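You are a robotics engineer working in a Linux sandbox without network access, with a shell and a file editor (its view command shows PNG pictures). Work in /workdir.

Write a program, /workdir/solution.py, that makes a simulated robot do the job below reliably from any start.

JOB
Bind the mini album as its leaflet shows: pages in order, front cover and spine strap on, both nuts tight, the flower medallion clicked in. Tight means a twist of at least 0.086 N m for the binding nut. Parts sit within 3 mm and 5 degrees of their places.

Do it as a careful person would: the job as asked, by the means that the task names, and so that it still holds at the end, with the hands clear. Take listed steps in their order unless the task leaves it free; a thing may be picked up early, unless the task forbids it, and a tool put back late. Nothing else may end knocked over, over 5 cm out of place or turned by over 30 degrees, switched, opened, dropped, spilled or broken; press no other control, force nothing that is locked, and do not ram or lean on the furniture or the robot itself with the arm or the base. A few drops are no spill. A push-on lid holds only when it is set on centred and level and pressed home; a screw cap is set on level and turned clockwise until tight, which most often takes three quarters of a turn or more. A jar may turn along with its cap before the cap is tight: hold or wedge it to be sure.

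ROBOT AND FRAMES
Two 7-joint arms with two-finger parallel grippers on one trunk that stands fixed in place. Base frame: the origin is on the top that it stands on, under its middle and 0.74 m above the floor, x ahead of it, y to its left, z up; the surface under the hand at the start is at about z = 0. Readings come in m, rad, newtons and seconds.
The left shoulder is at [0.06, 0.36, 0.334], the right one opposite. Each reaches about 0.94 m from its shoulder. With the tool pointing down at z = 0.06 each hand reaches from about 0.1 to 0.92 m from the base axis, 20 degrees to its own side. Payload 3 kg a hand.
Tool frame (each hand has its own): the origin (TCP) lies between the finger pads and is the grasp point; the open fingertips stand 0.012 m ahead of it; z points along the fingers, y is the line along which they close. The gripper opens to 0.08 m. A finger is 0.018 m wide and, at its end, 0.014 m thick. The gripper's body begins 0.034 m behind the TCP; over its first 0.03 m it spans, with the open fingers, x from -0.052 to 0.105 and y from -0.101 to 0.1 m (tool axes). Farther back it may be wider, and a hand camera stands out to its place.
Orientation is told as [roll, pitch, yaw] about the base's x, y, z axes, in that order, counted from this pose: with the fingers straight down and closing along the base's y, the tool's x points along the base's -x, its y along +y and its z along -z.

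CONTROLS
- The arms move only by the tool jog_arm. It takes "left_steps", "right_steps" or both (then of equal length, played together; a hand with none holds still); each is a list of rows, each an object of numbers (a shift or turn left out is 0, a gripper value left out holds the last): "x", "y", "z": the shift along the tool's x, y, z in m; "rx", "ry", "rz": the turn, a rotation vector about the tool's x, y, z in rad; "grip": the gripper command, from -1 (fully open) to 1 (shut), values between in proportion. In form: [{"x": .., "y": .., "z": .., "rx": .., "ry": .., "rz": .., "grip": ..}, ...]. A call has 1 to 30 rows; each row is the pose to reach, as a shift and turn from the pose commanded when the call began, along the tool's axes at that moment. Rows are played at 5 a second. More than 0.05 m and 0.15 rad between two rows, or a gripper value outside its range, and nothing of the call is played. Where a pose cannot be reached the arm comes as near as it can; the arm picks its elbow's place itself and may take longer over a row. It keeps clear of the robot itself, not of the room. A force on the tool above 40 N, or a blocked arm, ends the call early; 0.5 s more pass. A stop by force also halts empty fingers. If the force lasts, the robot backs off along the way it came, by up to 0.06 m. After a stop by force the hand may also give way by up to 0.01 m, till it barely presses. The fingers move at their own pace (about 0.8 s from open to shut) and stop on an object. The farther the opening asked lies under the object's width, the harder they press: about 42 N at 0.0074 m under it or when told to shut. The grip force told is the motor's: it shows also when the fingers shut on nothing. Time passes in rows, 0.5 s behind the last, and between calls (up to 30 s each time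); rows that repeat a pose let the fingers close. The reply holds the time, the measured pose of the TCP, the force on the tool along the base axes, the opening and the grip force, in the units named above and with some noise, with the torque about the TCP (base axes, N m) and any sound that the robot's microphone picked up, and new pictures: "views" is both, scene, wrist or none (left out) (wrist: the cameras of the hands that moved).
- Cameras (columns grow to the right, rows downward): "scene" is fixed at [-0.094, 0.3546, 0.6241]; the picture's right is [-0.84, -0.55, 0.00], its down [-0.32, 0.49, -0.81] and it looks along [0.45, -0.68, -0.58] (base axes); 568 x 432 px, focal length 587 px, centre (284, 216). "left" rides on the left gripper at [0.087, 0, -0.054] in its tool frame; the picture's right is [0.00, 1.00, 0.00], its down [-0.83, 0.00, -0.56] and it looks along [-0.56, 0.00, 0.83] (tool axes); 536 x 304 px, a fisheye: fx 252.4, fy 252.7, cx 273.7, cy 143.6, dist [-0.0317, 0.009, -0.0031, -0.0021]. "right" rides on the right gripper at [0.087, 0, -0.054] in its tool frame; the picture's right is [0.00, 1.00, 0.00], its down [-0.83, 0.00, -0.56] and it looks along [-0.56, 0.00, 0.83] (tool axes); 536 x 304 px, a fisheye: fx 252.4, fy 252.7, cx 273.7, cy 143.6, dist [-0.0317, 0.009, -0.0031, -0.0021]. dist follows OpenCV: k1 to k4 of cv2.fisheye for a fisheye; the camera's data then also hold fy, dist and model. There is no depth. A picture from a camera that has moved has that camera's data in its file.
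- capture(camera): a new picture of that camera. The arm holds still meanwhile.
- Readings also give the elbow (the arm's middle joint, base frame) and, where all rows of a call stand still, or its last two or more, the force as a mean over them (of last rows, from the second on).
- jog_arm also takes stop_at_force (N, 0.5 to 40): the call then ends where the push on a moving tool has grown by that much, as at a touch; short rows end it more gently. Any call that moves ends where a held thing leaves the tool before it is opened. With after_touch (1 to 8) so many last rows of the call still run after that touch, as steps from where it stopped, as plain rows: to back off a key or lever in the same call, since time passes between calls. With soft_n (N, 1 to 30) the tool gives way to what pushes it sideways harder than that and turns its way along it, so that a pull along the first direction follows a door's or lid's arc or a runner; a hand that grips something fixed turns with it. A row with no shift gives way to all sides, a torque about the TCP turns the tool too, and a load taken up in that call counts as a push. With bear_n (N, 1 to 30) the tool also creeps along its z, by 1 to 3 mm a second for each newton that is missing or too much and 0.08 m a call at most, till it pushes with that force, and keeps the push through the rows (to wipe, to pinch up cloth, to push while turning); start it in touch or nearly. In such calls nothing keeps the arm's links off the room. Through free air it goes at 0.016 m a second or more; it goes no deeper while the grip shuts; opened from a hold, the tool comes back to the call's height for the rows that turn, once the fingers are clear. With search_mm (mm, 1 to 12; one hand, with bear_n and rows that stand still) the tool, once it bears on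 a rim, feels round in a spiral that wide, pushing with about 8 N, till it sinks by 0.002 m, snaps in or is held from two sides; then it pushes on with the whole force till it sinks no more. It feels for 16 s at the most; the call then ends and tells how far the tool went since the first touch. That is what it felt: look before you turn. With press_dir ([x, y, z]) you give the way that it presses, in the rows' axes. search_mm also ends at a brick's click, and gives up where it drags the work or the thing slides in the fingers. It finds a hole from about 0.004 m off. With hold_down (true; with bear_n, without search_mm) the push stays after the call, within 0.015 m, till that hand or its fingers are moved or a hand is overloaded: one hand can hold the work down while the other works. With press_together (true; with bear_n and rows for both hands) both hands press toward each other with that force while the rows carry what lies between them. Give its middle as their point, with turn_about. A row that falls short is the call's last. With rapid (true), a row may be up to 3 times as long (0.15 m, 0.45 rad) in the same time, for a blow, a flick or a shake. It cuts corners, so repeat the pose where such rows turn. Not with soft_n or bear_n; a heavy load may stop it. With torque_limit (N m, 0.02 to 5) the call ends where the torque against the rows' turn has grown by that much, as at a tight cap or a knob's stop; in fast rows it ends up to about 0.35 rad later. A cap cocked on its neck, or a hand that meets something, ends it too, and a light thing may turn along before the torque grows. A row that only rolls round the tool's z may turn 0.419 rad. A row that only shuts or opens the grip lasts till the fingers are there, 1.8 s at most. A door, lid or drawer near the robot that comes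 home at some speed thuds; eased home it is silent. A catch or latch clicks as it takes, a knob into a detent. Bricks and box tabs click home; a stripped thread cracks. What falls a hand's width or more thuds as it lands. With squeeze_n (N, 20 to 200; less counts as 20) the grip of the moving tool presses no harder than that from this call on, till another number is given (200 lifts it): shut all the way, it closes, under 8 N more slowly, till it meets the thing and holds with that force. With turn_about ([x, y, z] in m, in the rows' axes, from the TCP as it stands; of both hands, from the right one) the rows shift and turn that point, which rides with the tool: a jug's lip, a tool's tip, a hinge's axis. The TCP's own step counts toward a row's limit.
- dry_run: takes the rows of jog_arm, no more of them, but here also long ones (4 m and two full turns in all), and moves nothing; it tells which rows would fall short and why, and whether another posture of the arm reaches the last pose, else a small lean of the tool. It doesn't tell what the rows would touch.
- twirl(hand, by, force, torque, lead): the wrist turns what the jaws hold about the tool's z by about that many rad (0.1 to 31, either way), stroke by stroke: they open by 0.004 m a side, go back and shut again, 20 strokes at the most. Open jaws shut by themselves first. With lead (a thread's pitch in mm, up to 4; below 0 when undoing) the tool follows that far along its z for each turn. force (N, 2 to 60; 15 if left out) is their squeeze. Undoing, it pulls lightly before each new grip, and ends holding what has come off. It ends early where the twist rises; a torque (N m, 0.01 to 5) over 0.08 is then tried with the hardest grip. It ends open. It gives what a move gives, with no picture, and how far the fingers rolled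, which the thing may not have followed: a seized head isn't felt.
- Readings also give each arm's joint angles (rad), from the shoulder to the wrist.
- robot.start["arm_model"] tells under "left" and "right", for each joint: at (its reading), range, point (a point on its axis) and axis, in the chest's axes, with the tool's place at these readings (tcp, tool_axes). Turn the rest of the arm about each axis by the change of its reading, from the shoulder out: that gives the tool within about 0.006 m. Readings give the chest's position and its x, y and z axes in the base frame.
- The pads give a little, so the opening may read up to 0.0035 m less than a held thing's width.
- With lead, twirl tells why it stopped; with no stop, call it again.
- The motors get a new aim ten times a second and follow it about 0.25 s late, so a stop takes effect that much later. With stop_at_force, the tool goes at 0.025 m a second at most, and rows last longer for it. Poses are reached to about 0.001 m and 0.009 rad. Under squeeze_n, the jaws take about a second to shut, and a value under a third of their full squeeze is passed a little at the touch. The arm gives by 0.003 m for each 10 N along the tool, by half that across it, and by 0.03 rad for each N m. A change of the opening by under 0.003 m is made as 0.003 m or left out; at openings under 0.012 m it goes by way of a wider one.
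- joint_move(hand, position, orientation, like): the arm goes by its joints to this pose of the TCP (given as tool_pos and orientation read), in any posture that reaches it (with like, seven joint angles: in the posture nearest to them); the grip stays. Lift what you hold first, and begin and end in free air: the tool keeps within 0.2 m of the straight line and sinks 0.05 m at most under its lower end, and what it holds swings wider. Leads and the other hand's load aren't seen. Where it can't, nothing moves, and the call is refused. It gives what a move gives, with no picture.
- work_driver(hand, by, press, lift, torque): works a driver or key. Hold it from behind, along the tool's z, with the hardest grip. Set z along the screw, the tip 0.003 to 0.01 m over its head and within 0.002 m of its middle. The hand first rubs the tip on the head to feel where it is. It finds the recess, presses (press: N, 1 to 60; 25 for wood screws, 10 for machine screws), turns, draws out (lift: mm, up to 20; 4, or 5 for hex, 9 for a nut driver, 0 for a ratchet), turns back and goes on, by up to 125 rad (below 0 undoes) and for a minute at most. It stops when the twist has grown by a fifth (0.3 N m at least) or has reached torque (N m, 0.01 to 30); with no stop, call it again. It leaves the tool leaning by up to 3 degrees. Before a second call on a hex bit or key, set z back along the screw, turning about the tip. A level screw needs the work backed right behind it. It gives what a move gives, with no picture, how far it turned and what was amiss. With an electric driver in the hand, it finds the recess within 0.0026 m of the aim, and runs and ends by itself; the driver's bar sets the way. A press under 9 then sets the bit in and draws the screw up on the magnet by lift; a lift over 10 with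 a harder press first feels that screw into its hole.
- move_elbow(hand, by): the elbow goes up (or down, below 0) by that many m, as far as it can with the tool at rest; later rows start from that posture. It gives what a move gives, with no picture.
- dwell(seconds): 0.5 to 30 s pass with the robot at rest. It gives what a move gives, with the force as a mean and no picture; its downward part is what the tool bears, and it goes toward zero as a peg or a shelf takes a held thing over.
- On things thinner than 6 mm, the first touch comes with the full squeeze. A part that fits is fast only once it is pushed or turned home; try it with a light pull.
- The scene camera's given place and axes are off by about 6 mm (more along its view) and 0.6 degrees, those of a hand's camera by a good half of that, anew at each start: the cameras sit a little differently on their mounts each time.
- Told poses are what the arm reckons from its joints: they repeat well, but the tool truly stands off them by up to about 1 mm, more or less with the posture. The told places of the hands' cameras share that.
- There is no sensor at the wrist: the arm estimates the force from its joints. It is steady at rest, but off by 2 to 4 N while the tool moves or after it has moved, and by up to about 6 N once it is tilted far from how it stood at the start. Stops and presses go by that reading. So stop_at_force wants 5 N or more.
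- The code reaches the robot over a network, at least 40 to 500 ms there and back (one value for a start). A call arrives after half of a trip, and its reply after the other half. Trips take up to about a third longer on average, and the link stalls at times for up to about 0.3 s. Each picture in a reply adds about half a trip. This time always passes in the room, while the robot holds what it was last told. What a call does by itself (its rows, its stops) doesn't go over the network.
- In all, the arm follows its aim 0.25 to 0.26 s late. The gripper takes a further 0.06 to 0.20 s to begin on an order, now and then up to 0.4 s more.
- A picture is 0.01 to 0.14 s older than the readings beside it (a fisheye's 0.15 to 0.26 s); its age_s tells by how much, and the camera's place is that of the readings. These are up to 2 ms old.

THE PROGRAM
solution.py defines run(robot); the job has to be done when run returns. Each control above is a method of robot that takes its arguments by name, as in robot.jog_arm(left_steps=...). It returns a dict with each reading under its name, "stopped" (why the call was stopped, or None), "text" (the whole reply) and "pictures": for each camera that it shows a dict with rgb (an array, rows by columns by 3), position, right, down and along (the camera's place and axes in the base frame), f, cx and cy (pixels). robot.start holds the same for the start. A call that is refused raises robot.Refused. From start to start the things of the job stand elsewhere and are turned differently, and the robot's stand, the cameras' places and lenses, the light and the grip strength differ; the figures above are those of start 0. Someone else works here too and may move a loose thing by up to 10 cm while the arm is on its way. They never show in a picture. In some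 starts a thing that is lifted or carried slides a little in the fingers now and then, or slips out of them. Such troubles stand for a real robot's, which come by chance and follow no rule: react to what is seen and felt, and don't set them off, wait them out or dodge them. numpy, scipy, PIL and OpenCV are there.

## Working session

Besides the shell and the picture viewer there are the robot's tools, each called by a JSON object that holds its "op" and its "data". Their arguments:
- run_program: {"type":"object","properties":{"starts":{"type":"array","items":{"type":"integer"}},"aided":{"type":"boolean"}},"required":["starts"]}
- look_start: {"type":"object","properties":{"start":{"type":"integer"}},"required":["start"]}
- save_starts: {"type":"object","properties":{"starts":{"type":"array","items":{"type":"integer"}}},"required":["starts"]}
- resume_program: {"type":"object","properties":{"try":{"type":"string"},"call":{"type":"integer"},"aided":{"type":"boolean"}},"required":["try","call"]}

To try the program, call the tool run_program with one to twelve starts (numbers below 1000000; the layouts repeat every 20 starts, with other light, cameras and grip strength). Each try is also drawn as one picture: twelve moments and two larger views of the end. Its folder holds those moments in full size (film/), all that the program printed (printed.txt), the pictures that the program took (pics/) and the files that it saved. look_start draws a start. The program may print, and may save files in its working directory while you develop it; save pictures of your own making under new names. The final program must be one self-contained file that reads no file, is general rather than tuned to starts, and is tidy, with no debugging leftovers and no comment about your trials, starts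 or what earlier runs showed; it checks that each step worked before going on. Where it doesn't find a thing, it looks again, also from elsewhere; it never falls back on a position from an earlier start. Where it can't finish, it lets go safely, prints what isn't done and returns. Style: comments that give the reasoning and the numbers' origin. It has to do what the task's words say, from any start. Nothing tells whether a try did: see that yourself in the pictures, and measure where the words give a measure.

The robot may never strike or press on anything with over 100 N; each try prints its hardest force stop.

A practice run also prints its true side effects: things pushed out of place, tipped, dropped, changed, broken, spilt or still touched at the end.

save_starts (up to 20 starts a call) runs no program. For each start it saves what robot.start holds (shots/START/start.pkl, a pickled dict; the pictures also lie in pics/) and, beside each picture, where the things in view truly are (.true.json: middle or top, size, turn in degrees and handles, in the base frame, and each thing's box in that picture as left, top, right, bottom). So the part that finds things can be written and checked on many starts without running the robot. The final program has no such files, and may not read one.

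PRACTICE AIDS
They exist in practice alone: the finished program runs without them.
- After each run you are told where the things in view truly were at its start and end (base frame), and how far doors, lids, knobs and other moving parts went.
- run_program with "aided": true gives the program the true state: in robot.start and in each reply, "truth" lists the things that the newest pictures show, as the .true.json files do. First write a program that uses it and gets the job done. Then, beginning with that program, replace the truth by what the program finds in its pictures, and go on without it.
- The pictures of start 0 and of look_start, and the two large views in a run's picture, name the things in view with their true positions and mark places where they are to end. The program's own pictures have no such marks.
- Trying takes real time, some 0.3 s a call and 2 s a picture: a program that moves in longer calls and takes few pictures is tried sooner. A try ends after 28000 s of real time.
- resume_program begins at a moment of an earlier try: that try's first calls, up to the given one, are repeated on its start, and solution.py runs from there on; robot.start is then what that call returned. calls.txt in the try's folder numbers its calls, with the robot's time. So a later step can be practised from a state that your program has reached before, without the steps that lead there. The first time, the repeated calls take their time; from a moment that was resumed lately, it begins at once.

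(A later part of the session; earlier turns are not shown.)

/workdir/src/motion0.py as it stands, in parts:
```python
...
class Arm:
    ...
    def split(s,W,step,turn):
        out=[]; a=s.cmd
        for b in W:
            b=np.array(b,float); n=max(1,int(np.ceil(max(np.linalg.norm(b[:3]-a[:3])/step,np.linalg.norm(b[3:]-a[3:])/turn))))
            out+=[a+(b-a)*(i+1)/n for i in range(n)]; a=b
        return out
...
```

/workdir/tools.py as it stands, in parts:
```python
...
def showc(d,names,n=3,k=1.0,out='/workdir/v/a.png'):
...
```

{"op": "run_program", "data": {"starts": [20,27,28,31,33,30,36,25], "aided": true}}

```text
start 20: the program crashed; ended at 5 s after 5 calls; force stops 0; side effects: none; picture: runs/019_start20/film.png
truly, at the start (base frame, m): album back cover middle [0.261, -0.221, 0.012], turned 97.0 degrees; album page middle [0.434, -0.427, 0.017], turned -88.0 degrees; album page middle [0.425, -0.075, 0.017], turned -88.0 degrees; album page middle [0.432, -0.339, 0.017], turned -88.0 degrees; album page middle [0.427, -0.163, 0.017], turned -88.0 degrees; album front cover middle [0.429, -0.251, 0.018], turned -88.0 degrees; spine strap middle [0.203, -0.059, 0.021], turned -65.0 degrees; binding nut middle [0.224, -0.385, 0.014], turned 112.0 degrees; binding nut middle [0.225, -0.431, 0.014], turned 112.0 degrees; flower medallion middle [0.224, -0.105, 0.02], turned -65.0 degrees; brush glue middle [0.445, 0.07, 0.068], turned -90.0 degrees; album leaflet middle [0.617, -0.204, 0.133], turned -90.0 degrees; navy card back middle [0.452, 0.14, 0.019], turned -90.0 degrees; inked core middle [0.38, 0.07, 0.02], turned -90.0 degrees; right layer board middle [0.375, 0.105, 0.022], turned -90.0 degrees; charm leaflet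 middle [0.634, 0.31, 0.133], turned -90.0 degrees
truly, at the end (base frame, m): album back cover middle [0.261, -0.221, 0.012], turned 97.0 degrees; album page middle [0.434, -0.427, 0.017], turned -88.0 degrees; album page middle [0.425, -0.075, 0.017], turned -88.0 degrees; album page middle [0.432, -0.339, 0.017], turned -88.0 degrees; album page middle [0.427, -0.163, 0.017], turned -88.0 degrees; album front cover middle [0.429, -0.251, 0.018], turned -88.0 degrees; spine strap middle [0.203, -0.059, 0.021], turned -65.0 degrees; binding nut middle [0.224, -0.385, 0.014], turned 112.0 degrees; binding nut middle [0.225, -0.431, 0.014], turned 112.0 degrees; flower medallion middle [0.224, -0.105, 0.02], turned -65.0 degrees; brush glue middle [0.445, 0.07, 0.068], turned -90.0 degrees; glass cabochon middle [0.3, 0.07, 0.018], turned -90.0 degrees; inked core middle [0.38, 0.07, 0.02], turned -90.0 degrees; right layer board middle [0.375, 0.105, 0.022], turned -90.0 degrees; picture disc middle [0.38, 0.14, 0.019], turned -90.0 degrees; brass bezel middle [0.309, 0.14, 0.012], turned -90.0 degrees
Traceback (most recent call last):
  File "solution.py", line 231, in run
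    look(f's{i}',[(L,np.r_[q,0])])
    ~~~~^^^^^^^^^^^^^^^^^^^^^^^^^^
  File "solution.py", line 227, in look
    if A.travel(q): cap(A,name); return True
                    ~~~^^^^^^^^
  File "solution.py", line 221, in cap
    log(name,A.side,np.round(A.pose,3).tolist(),A.read('joint angles'),A.read('elbow'),rep['time'])
                                                                                       ~~~^^^^^^^^
KeyError: 'time'

start 27: the program crashed; ended at 5 s after 5 calls; force stops 0; side effects: none; picture: runs/019_start27/film.png
truly, at the start (base frame, m): album back cover middle [0.232, -0.121, 0.012], turned -92.0 degrees; album page middle [0.363, -0.314, 0.017], turned -92.0 degrees; album page middle [0.377, 0.038, 0.017], turned -92.0 degrees; album page middle [0.367, -0.226, 0.017], turned -92.0 degrees; album page middle [0.374, -0.05, 0.017], turned -92.0 degrees; album front cover middle [0.37, -0.138, 0.018], turned -92.0 degrees; spine strap middle [0.214, 0.071, 0.021], turned -126.0 degrees; binding nut middle [0.238, -0.295, 0.014], turned 120.0 degrees; flower medallion middle [0.185, 0.03, 0.02], turned -126.0 degrees; album leaflet middle [0.555, -0.053, 0.133], turned -93.0 degrees; brush glue middle [0.395, 0.22, 0.068], turned -90.0 degrees; navy card back middle [0.402, 0.29, 0.019], turned -90.0 degrees; inked core middle [0.33, 0.22, 0.02], turned -90.0 degrees; right layer board middle [0.325, 0.255, 0.022], turned -90.0 degrees; picture disc middle [0.33, 0.29, 0.019], turned -90.0 degrees; charm leaflet middle [0.584, 0.46, 0.133], turned -90.0 degrees
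truly, at the end (base frame, m): album back cover middle [0.232, -0.121, 0.012], turned -92.0 degrees; album page middle [0.363, -0.314, 0.017], turned -92.0 degrees; album page middle [0.377, 0.038, 0.017], turned -92.0 degrees; album page middle [0.367, -0.226, 0.017], turned -92.0 degrees; album page middle [0.374, -0.05, 0.017], turned -92.0 degrees; album front cover middle [0.37, -0.138, 0.018], turned -92.0 degrees; spine strap middle [0.214, 0.071, 0.021], turned -126.0 degrees; binding nut middle [0.199, -0.264, 0.014], turned -168.0 degrees; binding nut middle [0.238, -0.295, 0.014], turned 120.0 degrees; flower medallion middle [0.185, 0.03, 0.02], turned -126.0 degrees; trim board middle [0.199, 0.049, 0.008], turned -126.0 degrees; page board middle [0.37, -0.138, 0.008], turned -92.0 degrees; album leaflet middle [0.555, -0.053, 0.133], turned -93.0 degrees; brush glue middle [0.395, 0.22, 0.068], turned -90.0 degrees; inked core middle [0.33, 0.22, 0.02], turned -90.0 degrees; glass cabochon middle [0.25, 0.22, 0.018], turned -90.0 degrees
Traceback (most recent call last):
  File "solution.py", line 231, in run
    look(f's{i}',[(L,np.r_[q,0])])
    ~~~~^^^^^^^^^^^^^^^^^^^^^^^^^^
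  File "solution.py", line 227, in look
    if A.travel(q): cap(A,name); return True
                    ~~~^^^^^^^^
  File "solution.py", line 221, in cap
    log(name,A.side,np.round(A.pose,3).tolist(),A.read('joint angles'),A.read('elbow'),rep['time'])
                                                                                       ~~~^^^^^^^^
KeyError: 'time'

start 28: the program crashed; ended at 6 s after 5 calls; force stops 0; side effects: none; picture: runs/019_start28/film.png
truly, at the start (base frame, m): album back cover middle [0.24, -0.078, 0.012], turned -82.0 degrees; album page middle [0.379, -0.328, 0.017], turned -87.0 degrees; album page middle [0.361, 0.024, 0.017], turned -87.0 degrees; album page middle [0.374, -0.24, 0.017], turned -87.0 degrees; album page middle [0.366, -0.064, 0.017], turned -87.0 degrees; album front cover middle [0.37, -0.152, 0.018], turned -87.0 degrees; spine strap middle [0.199, 0.094, 0.021], turned -93.0 degrees; binding nut middle [0.132, -0.204, 0.014], turned 89.0 degrees; binding nut middle [0.15, -0.233, 0.014], turned 10.0 degrees; flower medallion middle [0.197, 0.044, 0.02], turned -93.0 degrees; brush glue middle [0.395, 0.22, 0.068], turned -90.0 degrees; album leaflet middle [0.565, -0.137, 0.133], turned -86.0 degrees; navy card back middle [0.402, 0.29, 0.019], turned -90.0 degrees; inked core middle [0.33, 0.22, 0.02], turned -90.0 degrees; right layer board middle [0.325, 0.255, 0.022], turned -90.0 degrees; page board middle [0.37, -0.152, 0.008], turned -87.0 degrees
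truly, at the end (base frame, m): album back cover middle [0.24, -0.078, 0.012], turned -82.0 degrees; album page middle [0.379, -0.328, 0.017], turned -87.0 degrees; album page middle [0.361, 0.024, 0.017], turned -87.0 degrees; album page middle [0.374, -0.24, 0.017], turned -87.0 degrees; album page middle [0.366, -0.064, 0.017], turned -87.0 degrees; album front cover middle [0.37, -0.152, 0.018], turned -87.0 degrees; spine strap middle [0.199, 0.094, 0.021], turned -93.0 degrees; binding nut middle [0.132, -0.204, 0.014], turned 89.0 degrees; binding nut middle [0.15, -0.233, 0.014], turned 10.0 degrees; flower medallion middle [0.197, 0.044, 0.02], turned -93.0 degrees; trim board middle [0.198, 0.068, 0.008], turned -93.0 degrees; page board middle [0.37, -0.152, 0.008], turned -87.0 degrees; brush glue middle [0.395, 0.22, 0.068], turned -90.0 degrees; inked core middle [0.33, 0.22, 0.02], turned -90.0 degrees; album leaflet middle [0.565, -0.137, 0.133], turned -86.0 degrees; glass cabochon middle [0.25, 0.22, 0.018], turned -90.0 degrees
Traceback (most recent call last):
  File "solution.py", line 231, in run
    look(f's{i}',[(L,np.r_[q,0])])
    ~~~~^^^^^^^^^^^^^^^^^^^^^^^^^^
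  File "solution.py", line 227, in look
    if A.travel(q): cap(A,name); return True
                    ~~~^^^^^^^^
  File "solution.py", line 221, in cap
    log(name,A.side,np.round(A.pose,3).tolist(),A.read('joint angles'),A.read('elbow'),rep['time'])
                                                                                       ~~~^^^^^^^^
KeyError: 'time'

start 31: the program crashed; ended at 5 s after 5 calls; force stops 0; side effects: none; picture: runs/019_start31/film.png
truly, at the start (base frame, m): album back cover middle [0.187, -0.067, 0.012], turned -115.0 degrees; album page middle [0.36, -0.269, 0.017], turned -91.0 degrees; album page middle [0.368, 0.083, 0.017], turned -91.0 degrees; album page middle [0.362, -0.181, 0.017], turned -91.0 degrees; album page middle [0.366, -0.005, 0.017], turned -91.0 degrees; album front cover middle [0.364, -0.093, 0.018], turned -91.0 degrees; spine strap middle [0.165, 0.085, 0.021], turned -82.0 degrees; binding nut middle [0.168, -0.246, 0.014], turned -87.0 degrees; binding nut middle [0.195, -0.286, 0.014], turned 109.0 degrees; flower medallion middle [0.172, 0.035, 0.02], turned -82.0 degrees; album leaflet middle [0.558, -0.119, 0.133], turned -83.0 degrees; brush glue middle [0.395, 0.22, 0.068], turned -90.0 degrees; page board middle [0.364, -0.093, 0.008], turned -91.0 degrees; navy card back middle [0.402, 0.29, 0.019], turned -90.0 degrees; inked core middle [0.33, 0.22, 0.02], turned -90.0 degrees; right layer board middle [0.325, 0.255, 0.022], turned -90.0 degrees
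truly, at the end (base frame, m): album back cover middle [0.187, -0.067, 0.012], turned -115.0 degrees; album page middle [0.36, -0.269, 0.017], turned -91.0 degrees; album page middle [0.368, 0.083, 0.017], turned -91.0 degrees; album page middle [0.362, -0.181, 0.017], turned -91.0 degrees; album page middle [0.366, -0.005, 0.017], turned -91.0 degrees; album front cover middle [0.364, -0.093, 0.018], turned -91.0 degrees; spine strap middle [0.165, 0.085, 0.021], turned -82.0 degrees; binding nut middle [0.168, -0.246, 0.014], turned -87.0 degrees; binding nut middle [0.195, -0.286, 0.014], turned 109.0 degrees; flower medallion middle [0.172, 0.035, 0.02], turned -82.0 degrees; page board middle [0.364, -0.093, 0.008], turned -91.0 degrees; brush glue middle [0.395, 0.22, 0.068], turned -90.0 degrees; trim board middle [0.169, 0.059, 0.008], turned -82.0 degrees; album leaflet middle [0.558, -0.119, 0.133], turned -83.0 degrees; inked core middle [0.33, 0.22, 0.02], turned -90.0 degrees; glass cabochon middle [0.25, 0.22, 0.018], turned -90.0 degrees
Traceback (most recent call last):
  File "solution.py", line 231, in run
    look(f's{i}',[(L,np.r_[q,0])])
    ~~~~^^^^^^^^^^^^^^^^^^^^^^^^^^
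  File "solution.py", line 227, in look
    if A.travel(q): cap(A,name); return True
                    ~~~^^^^^^^^
  File "solution.py", line 221, in cap
    log(name,A.side,np.round(A.pose,3).tolist(),A.read('joint angles'),A.read('elbow'),rep['time'])
                                                                                       ~~~^^^^^^^^
KeyError: 'time'

start 33: the program crashed; ended at 6 s after 5 calls; force stops 0; side effects: none; picture: runs/019_start33/film.png
truly, at the start (base frame, m): album back cover middle [0.179, -0.071, 0.012], turned 108.0 degrees; album page middle [0.382, -0.241, 0.017], turned -88.0 degrees; album page middle [0.372, 0.111, 0.017], turned -88.0 degrees; album page middle [0.379, -0.153, 0.017], turned -88.0 degrees; album page middle [0.375, 0.023, 0.017], turned -88.0 degrees; album front cover middle [0.377, -0.065, 0.018], turned -88.0 degrees; spine strap middle [0.203, 0.09, 0.021], turned -116.0 degrees; binding nut middle [0.143, -0.167, 0.014], turned 67.0 degrees; binding nut middle [0.11, -0.225, 0.014], turned 55.0 degrees; flower medallion middle [0.181, 0.046, 0.02], turned -116.0 degrees; brush glue middle [0.395, 0.22, 0.068], turned -90.0 degrees; album leaflet middle [0.568, -0.03, 0.133], turned -88.0 degrees; navy card back middle [0.402, 0.29, 0.019], turned -90.0 degrees; charm leaflet middle [0.584, 0.46, 0.133], turned -90.0 degrees; inked core middle [0.33, 0.22, 0.02], turned -90.0 degrees; picture disc middle [0.33, 0.29, 0.019], turned -90.0 degrees
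truly, at the end (base frame, m): album back cover middle [0.179, -0.071, 0.012], turned 108.0 degrees; album page middle [0.382, -0.241, 0.017], turned -88.0 degrees; album page middle [0.372, 0.111, 0.017], turned -88.0 degrees; album page middle [0.379, -0.153, 0.017], turned -88.0 degrees; album page middle [0.375, 0.023, 0.017], turned -88.0 degrees; album front cover middle [0.377, -0.065, 0.018], turned -88.0 degrees; spine strap middle [0.203, 0.09, 0.021], turned -116.0 degrees; binding nut middle [0.143, -0.167, 0.014], turned 67.0 degrees; binding nut middle [0.11, -0.225, 0.014], turned 55.0 degrees; flower medallion middle [0.181, 0.046, 0.02], turned -116.0 degrees; page board middle [0.377, -0.065, 0.008], turned -88.0 degrees; trim board middle [0.191, 0.067, 0.008], turned -116.0 degrees; album leaflet middle [0.568, -0.03, 0.133], turned -88.0 degrees; brush glue middle [0.395, 0.22, 0.068], turned -90.0 degrees; inked core middle [0.33, 0.22, 0.02], turned -90.0 degrees; glass cabochon middle [0.25, 0.22, 0.018], turned -90.0 degrees
Traceback (most recent call last):
  File "solution.py", line 231, in run
    look(f's{i}',[(L,np.r_[q,0])])
    ~~~~^^^^^^^^^^^^^^^^^^^^^^^^^^
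  File "solution.py", line 227, in look
    if A.travel(q): cap(A,name); return True
                    ~~~^^^^^^^^
  File "solution.py", line 221, in cap
    log(name,A.side,np.round(A.pose,3).tolist(),A.read('joint angles'),A.read('elbow'),rep['time'])
                                                                                       ~~~^^^^^^^^
KeyError: 'time'

start 30: the program crashed; ended at 5 s after 5 calls; force stops 0; side effects: none; picture: runs/019_start30/film.png
truly, at the start (base frame, m): album back cover middle [0.259, -0.169, 0.012], turned -88.0 degrees; album page middle [0.409, -0.333, 0.017], turned -90.0 degrees; album page middle [0.409, 0.019, 0.017], turned -90.0 degrees; album page middle [0.409, -0.245, 0.017], turned -90.0 degrees; album page middle [0.409, -0.069, 0.017], turned -90.0 degrees; album front cover middle [0.409, -0.157, 0.018], turned -90.0 degrees; spine strap middle [0.263, -0.023, 0.021], turned -69.0 degrees; binding nut middle [0.214, -0.291, 0.014], turned 121.0 degrees; binding nut middle [0.24, -0.334, 0.014], turned 121.0 degrees; flower medallion middle [0.281, -0.07, 0.02], turned -69.0 degrees; brush glue middle [0.445, 0.12, 0.068], turned -90.0 degrees; navy card back middle [0.452, 0.19, 0.019], turned -90.0 degrees; album leaflet middle [0.609, -0.24, 0.133], turned -87.0 degrees; charm leaflet middle [0.634, 0.36, 0.133], turned -90.0 degrees; inked core middle [0.38, 0.12, 0.02], turned -90.0 degrees; nut board middle [0.227, -0.313, 0.004], turned -59.0 degrees
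truly, at the end (base frame, m): album back cover middle [0.259, -0.169, 0.012], turned -88.0 degrees; album page middle [0.409, -0.333, 0.017], turned -90.0 degrees; album page middle [0.409, 0.019, 0.017], turned -90.0 degrees; album page middle [0.409, -0.245, 0.017], turned -90.0 degrees; album page middle [0.409, -0.069, 0.017], turned -90.0 degrees; album front cover middle [0.409, -0.157, 0.018], turned -90.0 degrees; spine strap middle [0.263, -0.023, 0.021], turned -69.0 degrees; binding nut middle [0.214, -0.291, 0.014], turned 121.0 degrees; binding nut middle [0.24, -0.334, 0.014], turned 121.0 degrees; flower medallion middle [0.281, -0.07, 0.02], turned -69.0 degrees; brush glue middle [0.445, 0.12, 0.068], turned -90.0 degrees; trim board middle [0.272, -0.048, 0.008], turned -69.0 degrees; glass cabochon middle [0.3, 0.12, 0.018], turned -90.0 degrees; inked core middle [0.38, 0.12, 0.02], turned -90.0 degrees; right layer board middle [0.375, 0.155, 0.022], turned -90.0 degrees; page board middle [0.409, -0.157, 0.008], turned -90.0 degrees
Traceback (most recent call last):
  File "solution.py", line 231, in run
    look(f's{i}',[(L,np.r_[q,0])])
    ~~~~^^^^^^^^^^^^^^^^^^^^^^^^^^
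  File "solution.py", line 227, in look
    if A.travel(q): cap(A,name); return True
                    ~~~^^^^^^^^
  File "solution.py", line 221, in cap
    log(name,A.side,np.round(A.pose,3).tolist(),A.read('joint angles'),A.read('elbow'),rep['time'])
                                                                                       ~~~^^^^^^^^
KeyError: 'time'

start 36: the program crashed; ended at 6 s after 5 calls; force stops 0; side effects: none; picture: runs/019_start36/film.png
truly, at the start (base frame, m): album back cover middle [0.278, -0.113, 0.012], turned -99.0 degrees; album page middle [0.444, -0.34, 0.017], turned -86.0 degrees; album page middle [0.418, 0.011, 0.017], turned -86.0 degrees; album page middle [0.438, -0.252, 0.017], turned -86.0 degrees; album page middle [0.425, -0.077, 0.017], turned -86.0 degrees; album front cover middle [0.431, -0.164, 0.018], turned -86.0 degrees; spine strap middle [0.247, 0.048, 0.021], turned -86.0 degrees; binding nut middle [0.3, -0.232, 0.014], turned 66.0 degrees; binding nut middle [0.28, -0.277, 0.014], turned 66.0 degrees; flower medallion middle [0.243, -0.015, 0.017], turned -27.0 degrees; brush glue middle [0.445, 0.17, 0.068], turned -90.0 degrees; album leaflet middle [0.63, -0.046, 0.133], turned -91.0 degrees; inked core middle [0.38, 0.17, 0.02], turned -90.0 degrees; navy card back middle [0.452, 0.24, 0.019], turned -90.0 degrees; right layer board middle [0.375, 0.205, 0.022], turned -90.0 degrees; picture disc middle [0.38, 0.24, 0.019], turned -90.0 degrees
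truly, at the end (base frame, m): album back cover middle [0.278, -0.113, 0.012], turned -99.0 degrees; album page middle [0.444, -0.34, 0.017], turned -86.0 degrees; album page middle [0.418, 0.011, 0.017], turned -86.0 degrees; album page middle [0.438, -0.252, 0.017], turned -86.0 degrees; album page middle [0.425, -0.077, 0.017], turned -86.0 degrees; album front cover middle [0.431, -0.164, 0.018], turned -86.0 degrees; spine strap middle [0.247, 0.048, 0.021], turned -86.0 degrees; binding nut middle [0.3, -0.232, 0.014], turned 66.0 degrees; binding nut middle [0.28, -0.277, 0.014], turned 66.0 degrees; flower medallion middle [0.243, -0.015, 0.017], turned -27.0 degrees; trim board middle [0.249, 0.022, 0.008], turned -86.0 degrees; brush glue middle [0.445, 0.17, 0.068], turned -90.0 degrees; glass cabochon middle [0.3, 0.17, 0.018], turned -90.0 degrees; inked core middle [0.38, 0.17, 0.02], turned -90.0 degrees; page board middle [0.431, -0.164, 0.008], turned -86.0 degrees; right layer board middle [0.375, 0.205, 0.022], turned -90.0 degrees
Traceback (most recent call last):
  File "solution.py", line 231, in run
    look(f's{i}',[(L,np.r_[q,0])])
    ~~~~^^^^^^^^^^^^^^^^^^^^^^^^^^
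  File "solution.py", line 227, in look
    if A.travel(q): cap(A,name); return True
                    ~~~^^^^^^^^
  File "solution.py", line 221, in cap
    log(name,A.side,np.round(A.pose,3).tolist(),A.read('joint angles'),A.read('elbow'),rep['time'])
                                                                                       ~~~^^^^^^^^
KeyError: 'time'

start 25: the program crashed; ended at 6 s after 5 calls; force stops 0; side effects: none; picture: runs/019_start25/film.png
truly, at the start (base frame, m): album back cover middle [0.189, -0.06, 0.012], turned -102.0 degrees; album page middle [0.329, -0.326, 0.017], turned -88.0 degrees; album page middle [0.314, 0.026, 0.017], turned -88.0 degrees; album page middle [0.325, -0.238, 0.017], turned -88.0 degrees; album page middle [0.318, -0.062, 0.017], turned -88.0 degrees; album front cover middle [0.321, -0.15, 0.018], turned -88.0 degrees; spine strap middle [0.134, 0.087, 0.021], turned -93.0 degrees; flower medallion middle [0.132, 0.037, 0.02], turned -93.0 degrees; album leaflet middle [0.511, -0.019, 0.133], turned -93.0 degrees; brush glue middle [0.345, 0.22, 0.068], turned -90.0 degrees; inked core middle [0.28, 0.22, 0.02], turned -90.0 degrees; navy card back middle [0.352, 0.29, 0.019], turned -90.0 degrees; right layer board middle [0.275, 0.255, 0.022], turned -90.0 degrees; page board middle [0.321, -0.15, 0.008], turned -88.0 degrees; picture disc middle [0.28, 0.29, 0.019], turned -90.0 degrees; glass cabochon middle [0.2, 0.22, 0.018], turned -90.0 degrees
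truly, at the end (base frame, m): album back cover middle [0.189, -0.06, 0.012], turned -102.0 degrees; album page middle [0.329, -0.326, 0.017], turned -88.0 degrees; album page middle [0.314, 0.026, 0.017], turned -88.0 degrees; album page middle [0.325, -0.238, 0.017], turned -88.0 degrees; album page middle [0.318, -0.062, 0.017], turned -88.0 degrees; album front cover middle [0.321, -0.15, 0.018], turned -88.0 degrees; spine strap middle [0.134, 0.087, 0.021], turned -93.0 degrees; binding nut middle [0.108, -0.16, 0.014], turned 84.0 degrees; binding nut middle [0.097, -0.195, 0.014], turned -125.0 degrees; flower medallion middle [0.132, 0.037, 0.02], turned -93.0 degrees; album leaflet middle [0.511, -0.019, 0.133], turned -93.0 degrees; page board middle [0.321, -0.15, 0.008], turned -88.0 degrees; brush glue middle [0.345, 0.22, 0.068], turned -90.0 degrees; trim board middle [0.133, 0.061, 0.008], turned -93.0 degrees; inked core middle [0.28, 0.22, 0.02], turned -90.0 degrees; glass cabochon middle [0.2, 0.22, 0.018], turned -90.0 degrees
Traceback (most recent call last):
  File "solution.py", line 231, in run
    look(f's{i}',[(L,np.r_[q,0])])
    ~~~~^^^^^^^^^^^^^^^^^^^^^^^^^^
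  File "solution.py", line 227, in look
    if A.travel(q): cap(A,name); return True
                    ~~~^^^^^^^^
  File "solution.py", line 221, in cap
    log(name,A.side,np.round(A.pose,3).tolist(),A.read('joint angles'),A.read('elbow'),rep['time'])
                                                                                       ~~~^^^^^^^^
KeyError: 'time'
```

```bash
cd /workdir && sed -i "s/,rep\['time'\])/,A.reading['time'])/" s/z_d2.py && cat s/a_head.py s/d_motion.py s/z_d2.py > solution.py
```

```text
(no output)
```

{"op": "run_program", "data": {"starts": [33], "aided": true}}

```text
start 33: the program ran to its end; ended at 64 s after 72 calls; force stops 0; side effects: none; picture: runs/020_start33/film.png
truly, at the start (base frame, m): album back cover middle [0.179, -0.071, 0.012], turned 108.0 degrees; album page middle [0.382, -0.241, 0.017], turned -88.0 degrees; album page middle [0.372, 0.111, 0.017], turned -88.0 degrees; album page middle [0.379, -0.153, 0.017], turned -88.0 degrees; album page middle [0.375, 0.023, 0.017], turned -88.0 degrees; album front cover middle [0.377, -0.065, 0.018], turned -88.0 degrees; spine strap middle [0.203, 0.09, 0.021], turned -116.0 degrees; binding nut middle [0.143, -0.167, 0.014], turned 67.0 degrees; binding nut middle [0.11, -0.225, 0.014], turned 55.0 degrees; flower medallion middle [0.181, 0.046, 0.02], turned -116.0 degrees; brush glue middle [0.395, 0.22, 0.068], turned -90.0 degrees; album leaflet middle [0.568, -0.03, 0.133], turned -88.0 degrees; navy card back middle [0.402, 0.29, 0.019], turned -90.0 degrees; charm leaflet middle [0.584, 0.46, 0.133], turned -90.0 degrees; inked core middle [0.33, 0.22, 0.02], turned -90.0 degrees; picture disc middle [0.33, 0.29, 0.019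], turned -90.0 degrees
truly, at the end (base frame, m): album back cover middle [0.179, -0.071, 0.012], turned 108.0 degrees; album page middle [0.382, -0.241, 0.017], turned -88.0 degrees; album page middle [0.372, 0.111, 0.017], turned -88.0 degrees; album page middle [0.379, -0.153, 0.017], turned -88.0 degrees; album page middle [0.375, 0.023, 0.017], turned -88.0 degrees; album front cover middle [0.377, -0.065, 0.018], turned -88.0 degrees; spine strap middle [0.203, 0.09, 0.021], turned -116.0 degrees; binding nut middle [0.143, -0.167, 0.014], turned 67.0 degrees; binding nut middle [0.11, -0.225, 0.014], turned 55.0 degrees; flower medallion middle [0.181, 0.046, 0.02], turned -116.0 degrees; page board middle [0.377, -0.065, 0.008], turned -88.0 degrees; nut board middle [0.124, -0.204, 0.004], turned -125.0 degrees; album leaflet middle [0.568, -0.03, 0.133], turned -88.0 degrees; trim board middle [0.191, 0.067, 0.008], turned -116.0 degrees
```

```bash
cd /workdir && d=$(ls -d runs/*start33|tail -1); cut -c1-170 $d/log.txt; python -c "
from tools import *
showc('$d','s0 s1 s2 s3 s4 s5 n0 n1'.split(),n=4,k=0.9)"
```

```text
park True
s0 left [0.33, 0.0, 0.22, 0.0, -0.3, 0.0] [0.389, -0.204, 0.592, 2.642, -0.274, 0.52, 1.211] [0.0451, 0.3159, 0.6571] 5.3
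s1 left [0.35, 0.0, 0.18, -0.0, 0.15, 0.0] [0.435, 0.04, 0.428, 2.445, 0.143, 0.761, 0.752] [0.125, 0.2919, 0.647] 8.1
s2 left [0.35, -0.25, 0.18, 0.0, 0.15, 0.0] [0.752, 0.628, 0.415, 1.618, -0.124, 1.009, 1.171] [0.2169, 0.167, 0.545] 11.1
s3 left [0.29, -0.27, 0.2, 0.0, 0.5, 0.0] [0.696, 0.717, 0.538, 1.484, 0.115, 1.232, 1.105] [0.233, 0.1601, 0.526] 13.7
s4 left [0.28, -0.1, 0.2, -0.0, 0.5, 0.0] [0.428, 0.257, 0.588, 2.143, 0.314, 1.079, 0.826] [0.175, 0.2579, 0.622] 16.9
s5 left [0.3, 0.06, 0.2, 0.0, 0.5, 0.0] [0.271, -0.077, 0.485, 2.496, 0.405, 1.131, 0.492] [0.096, 0.3101, 0.655] 19.8
b0 left [0.197, -0.075, 0.09, -0.2, 0.0, 0.0] [0.606, 0.278, 0.595, 2.529, -0.394, 0.412, 1.349] [0.1591, 0.235, 0.6191] 23.8
b1 left [0.181, -0.08, 0.06, -1.3, 0.0, 0.0] [0.506, 0.431, 0.682, 2.482, -0.717, 0.415, 0.518] [0.2011, 0.222, 0.594] 27.8
b2 left [0.165, -0.082, 0.09, -2.5, 0.0, 0.0] [0.215, 0.464, 1.011, 2.491, -0.827, 0.548, -0.578] [0.222, 0.253, 0.5971] 32.0
n0 left [0.143, -0.167, 0.055, -2.1, 0.0, 0.0] [0.588, 0.66, 0.766, 2.204, -0.845, 0.6, -0.113] [0.2281, 0.1791, 0.547] 34.8
n1 left [0.11, -0.225, 0.055, -2.6, -0.25, 0.0] [0.499, 0.899, 0.902, 2.072, -0.881, 0.55, -0.648] [0.2741, 0.1699, 0.4911] 41.4
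m0 left [0.181, 0.046, 0.055, -2.2, 0.0, 0.0] [0.124, 0.271, 0.834, 2.819, -0.974, 0.239, -0.3] [0.1889, 0.2818, 0.6241] 44.8
m1 left [0.181, 0.046, 0.055, -0.8, 0.0, 0.0] [0.459, 0.195, 0.559, 2.854, -0.709, 0.157, 0.915] [0.157, 0.263, 0.631] 49.0
t0 left [0.203, 0.09, 0.055, -0.454, 0.0, 0.0] [0.435, 0.127, 0.459, 2.951, -0.658, 0.089, 1.094] [0.1478, 0.2788, 0.638] 52.0
p0 left [0.357, 0.11, 0.06, 0.035, 0.0, 0.0] [0.143, 0.234, 0.449, 2.724, -0.452, 0.227, 1.052] [0.1989, 0.3039, 0.624] 55.0
p1 left [0.36, 0.022, 0.06, 0.035, 0.0, 0.0] [0.319, 0.349, 0.443, 2.524, -0.459, 0.333, 1.215] [0.2181, 0.2702, 0.6059] 57.6
p2 left [0.362, -0.066, 0.06, 0.035, 0.0, 0.0] [0.445, 0.485, 0.457, 2.286, -0.478, 0.459, 1.328] [0.236, 0.235, 0.5793] 60.1
p4 left [0.367, -0.242, 0.06, 0.035, 0.0, 0.0] [0.726, 0.817, 0.422, 1.669, -0.449, 0.754, 1.398] [0.2481, 0.1481, 0.496] 63.5
```

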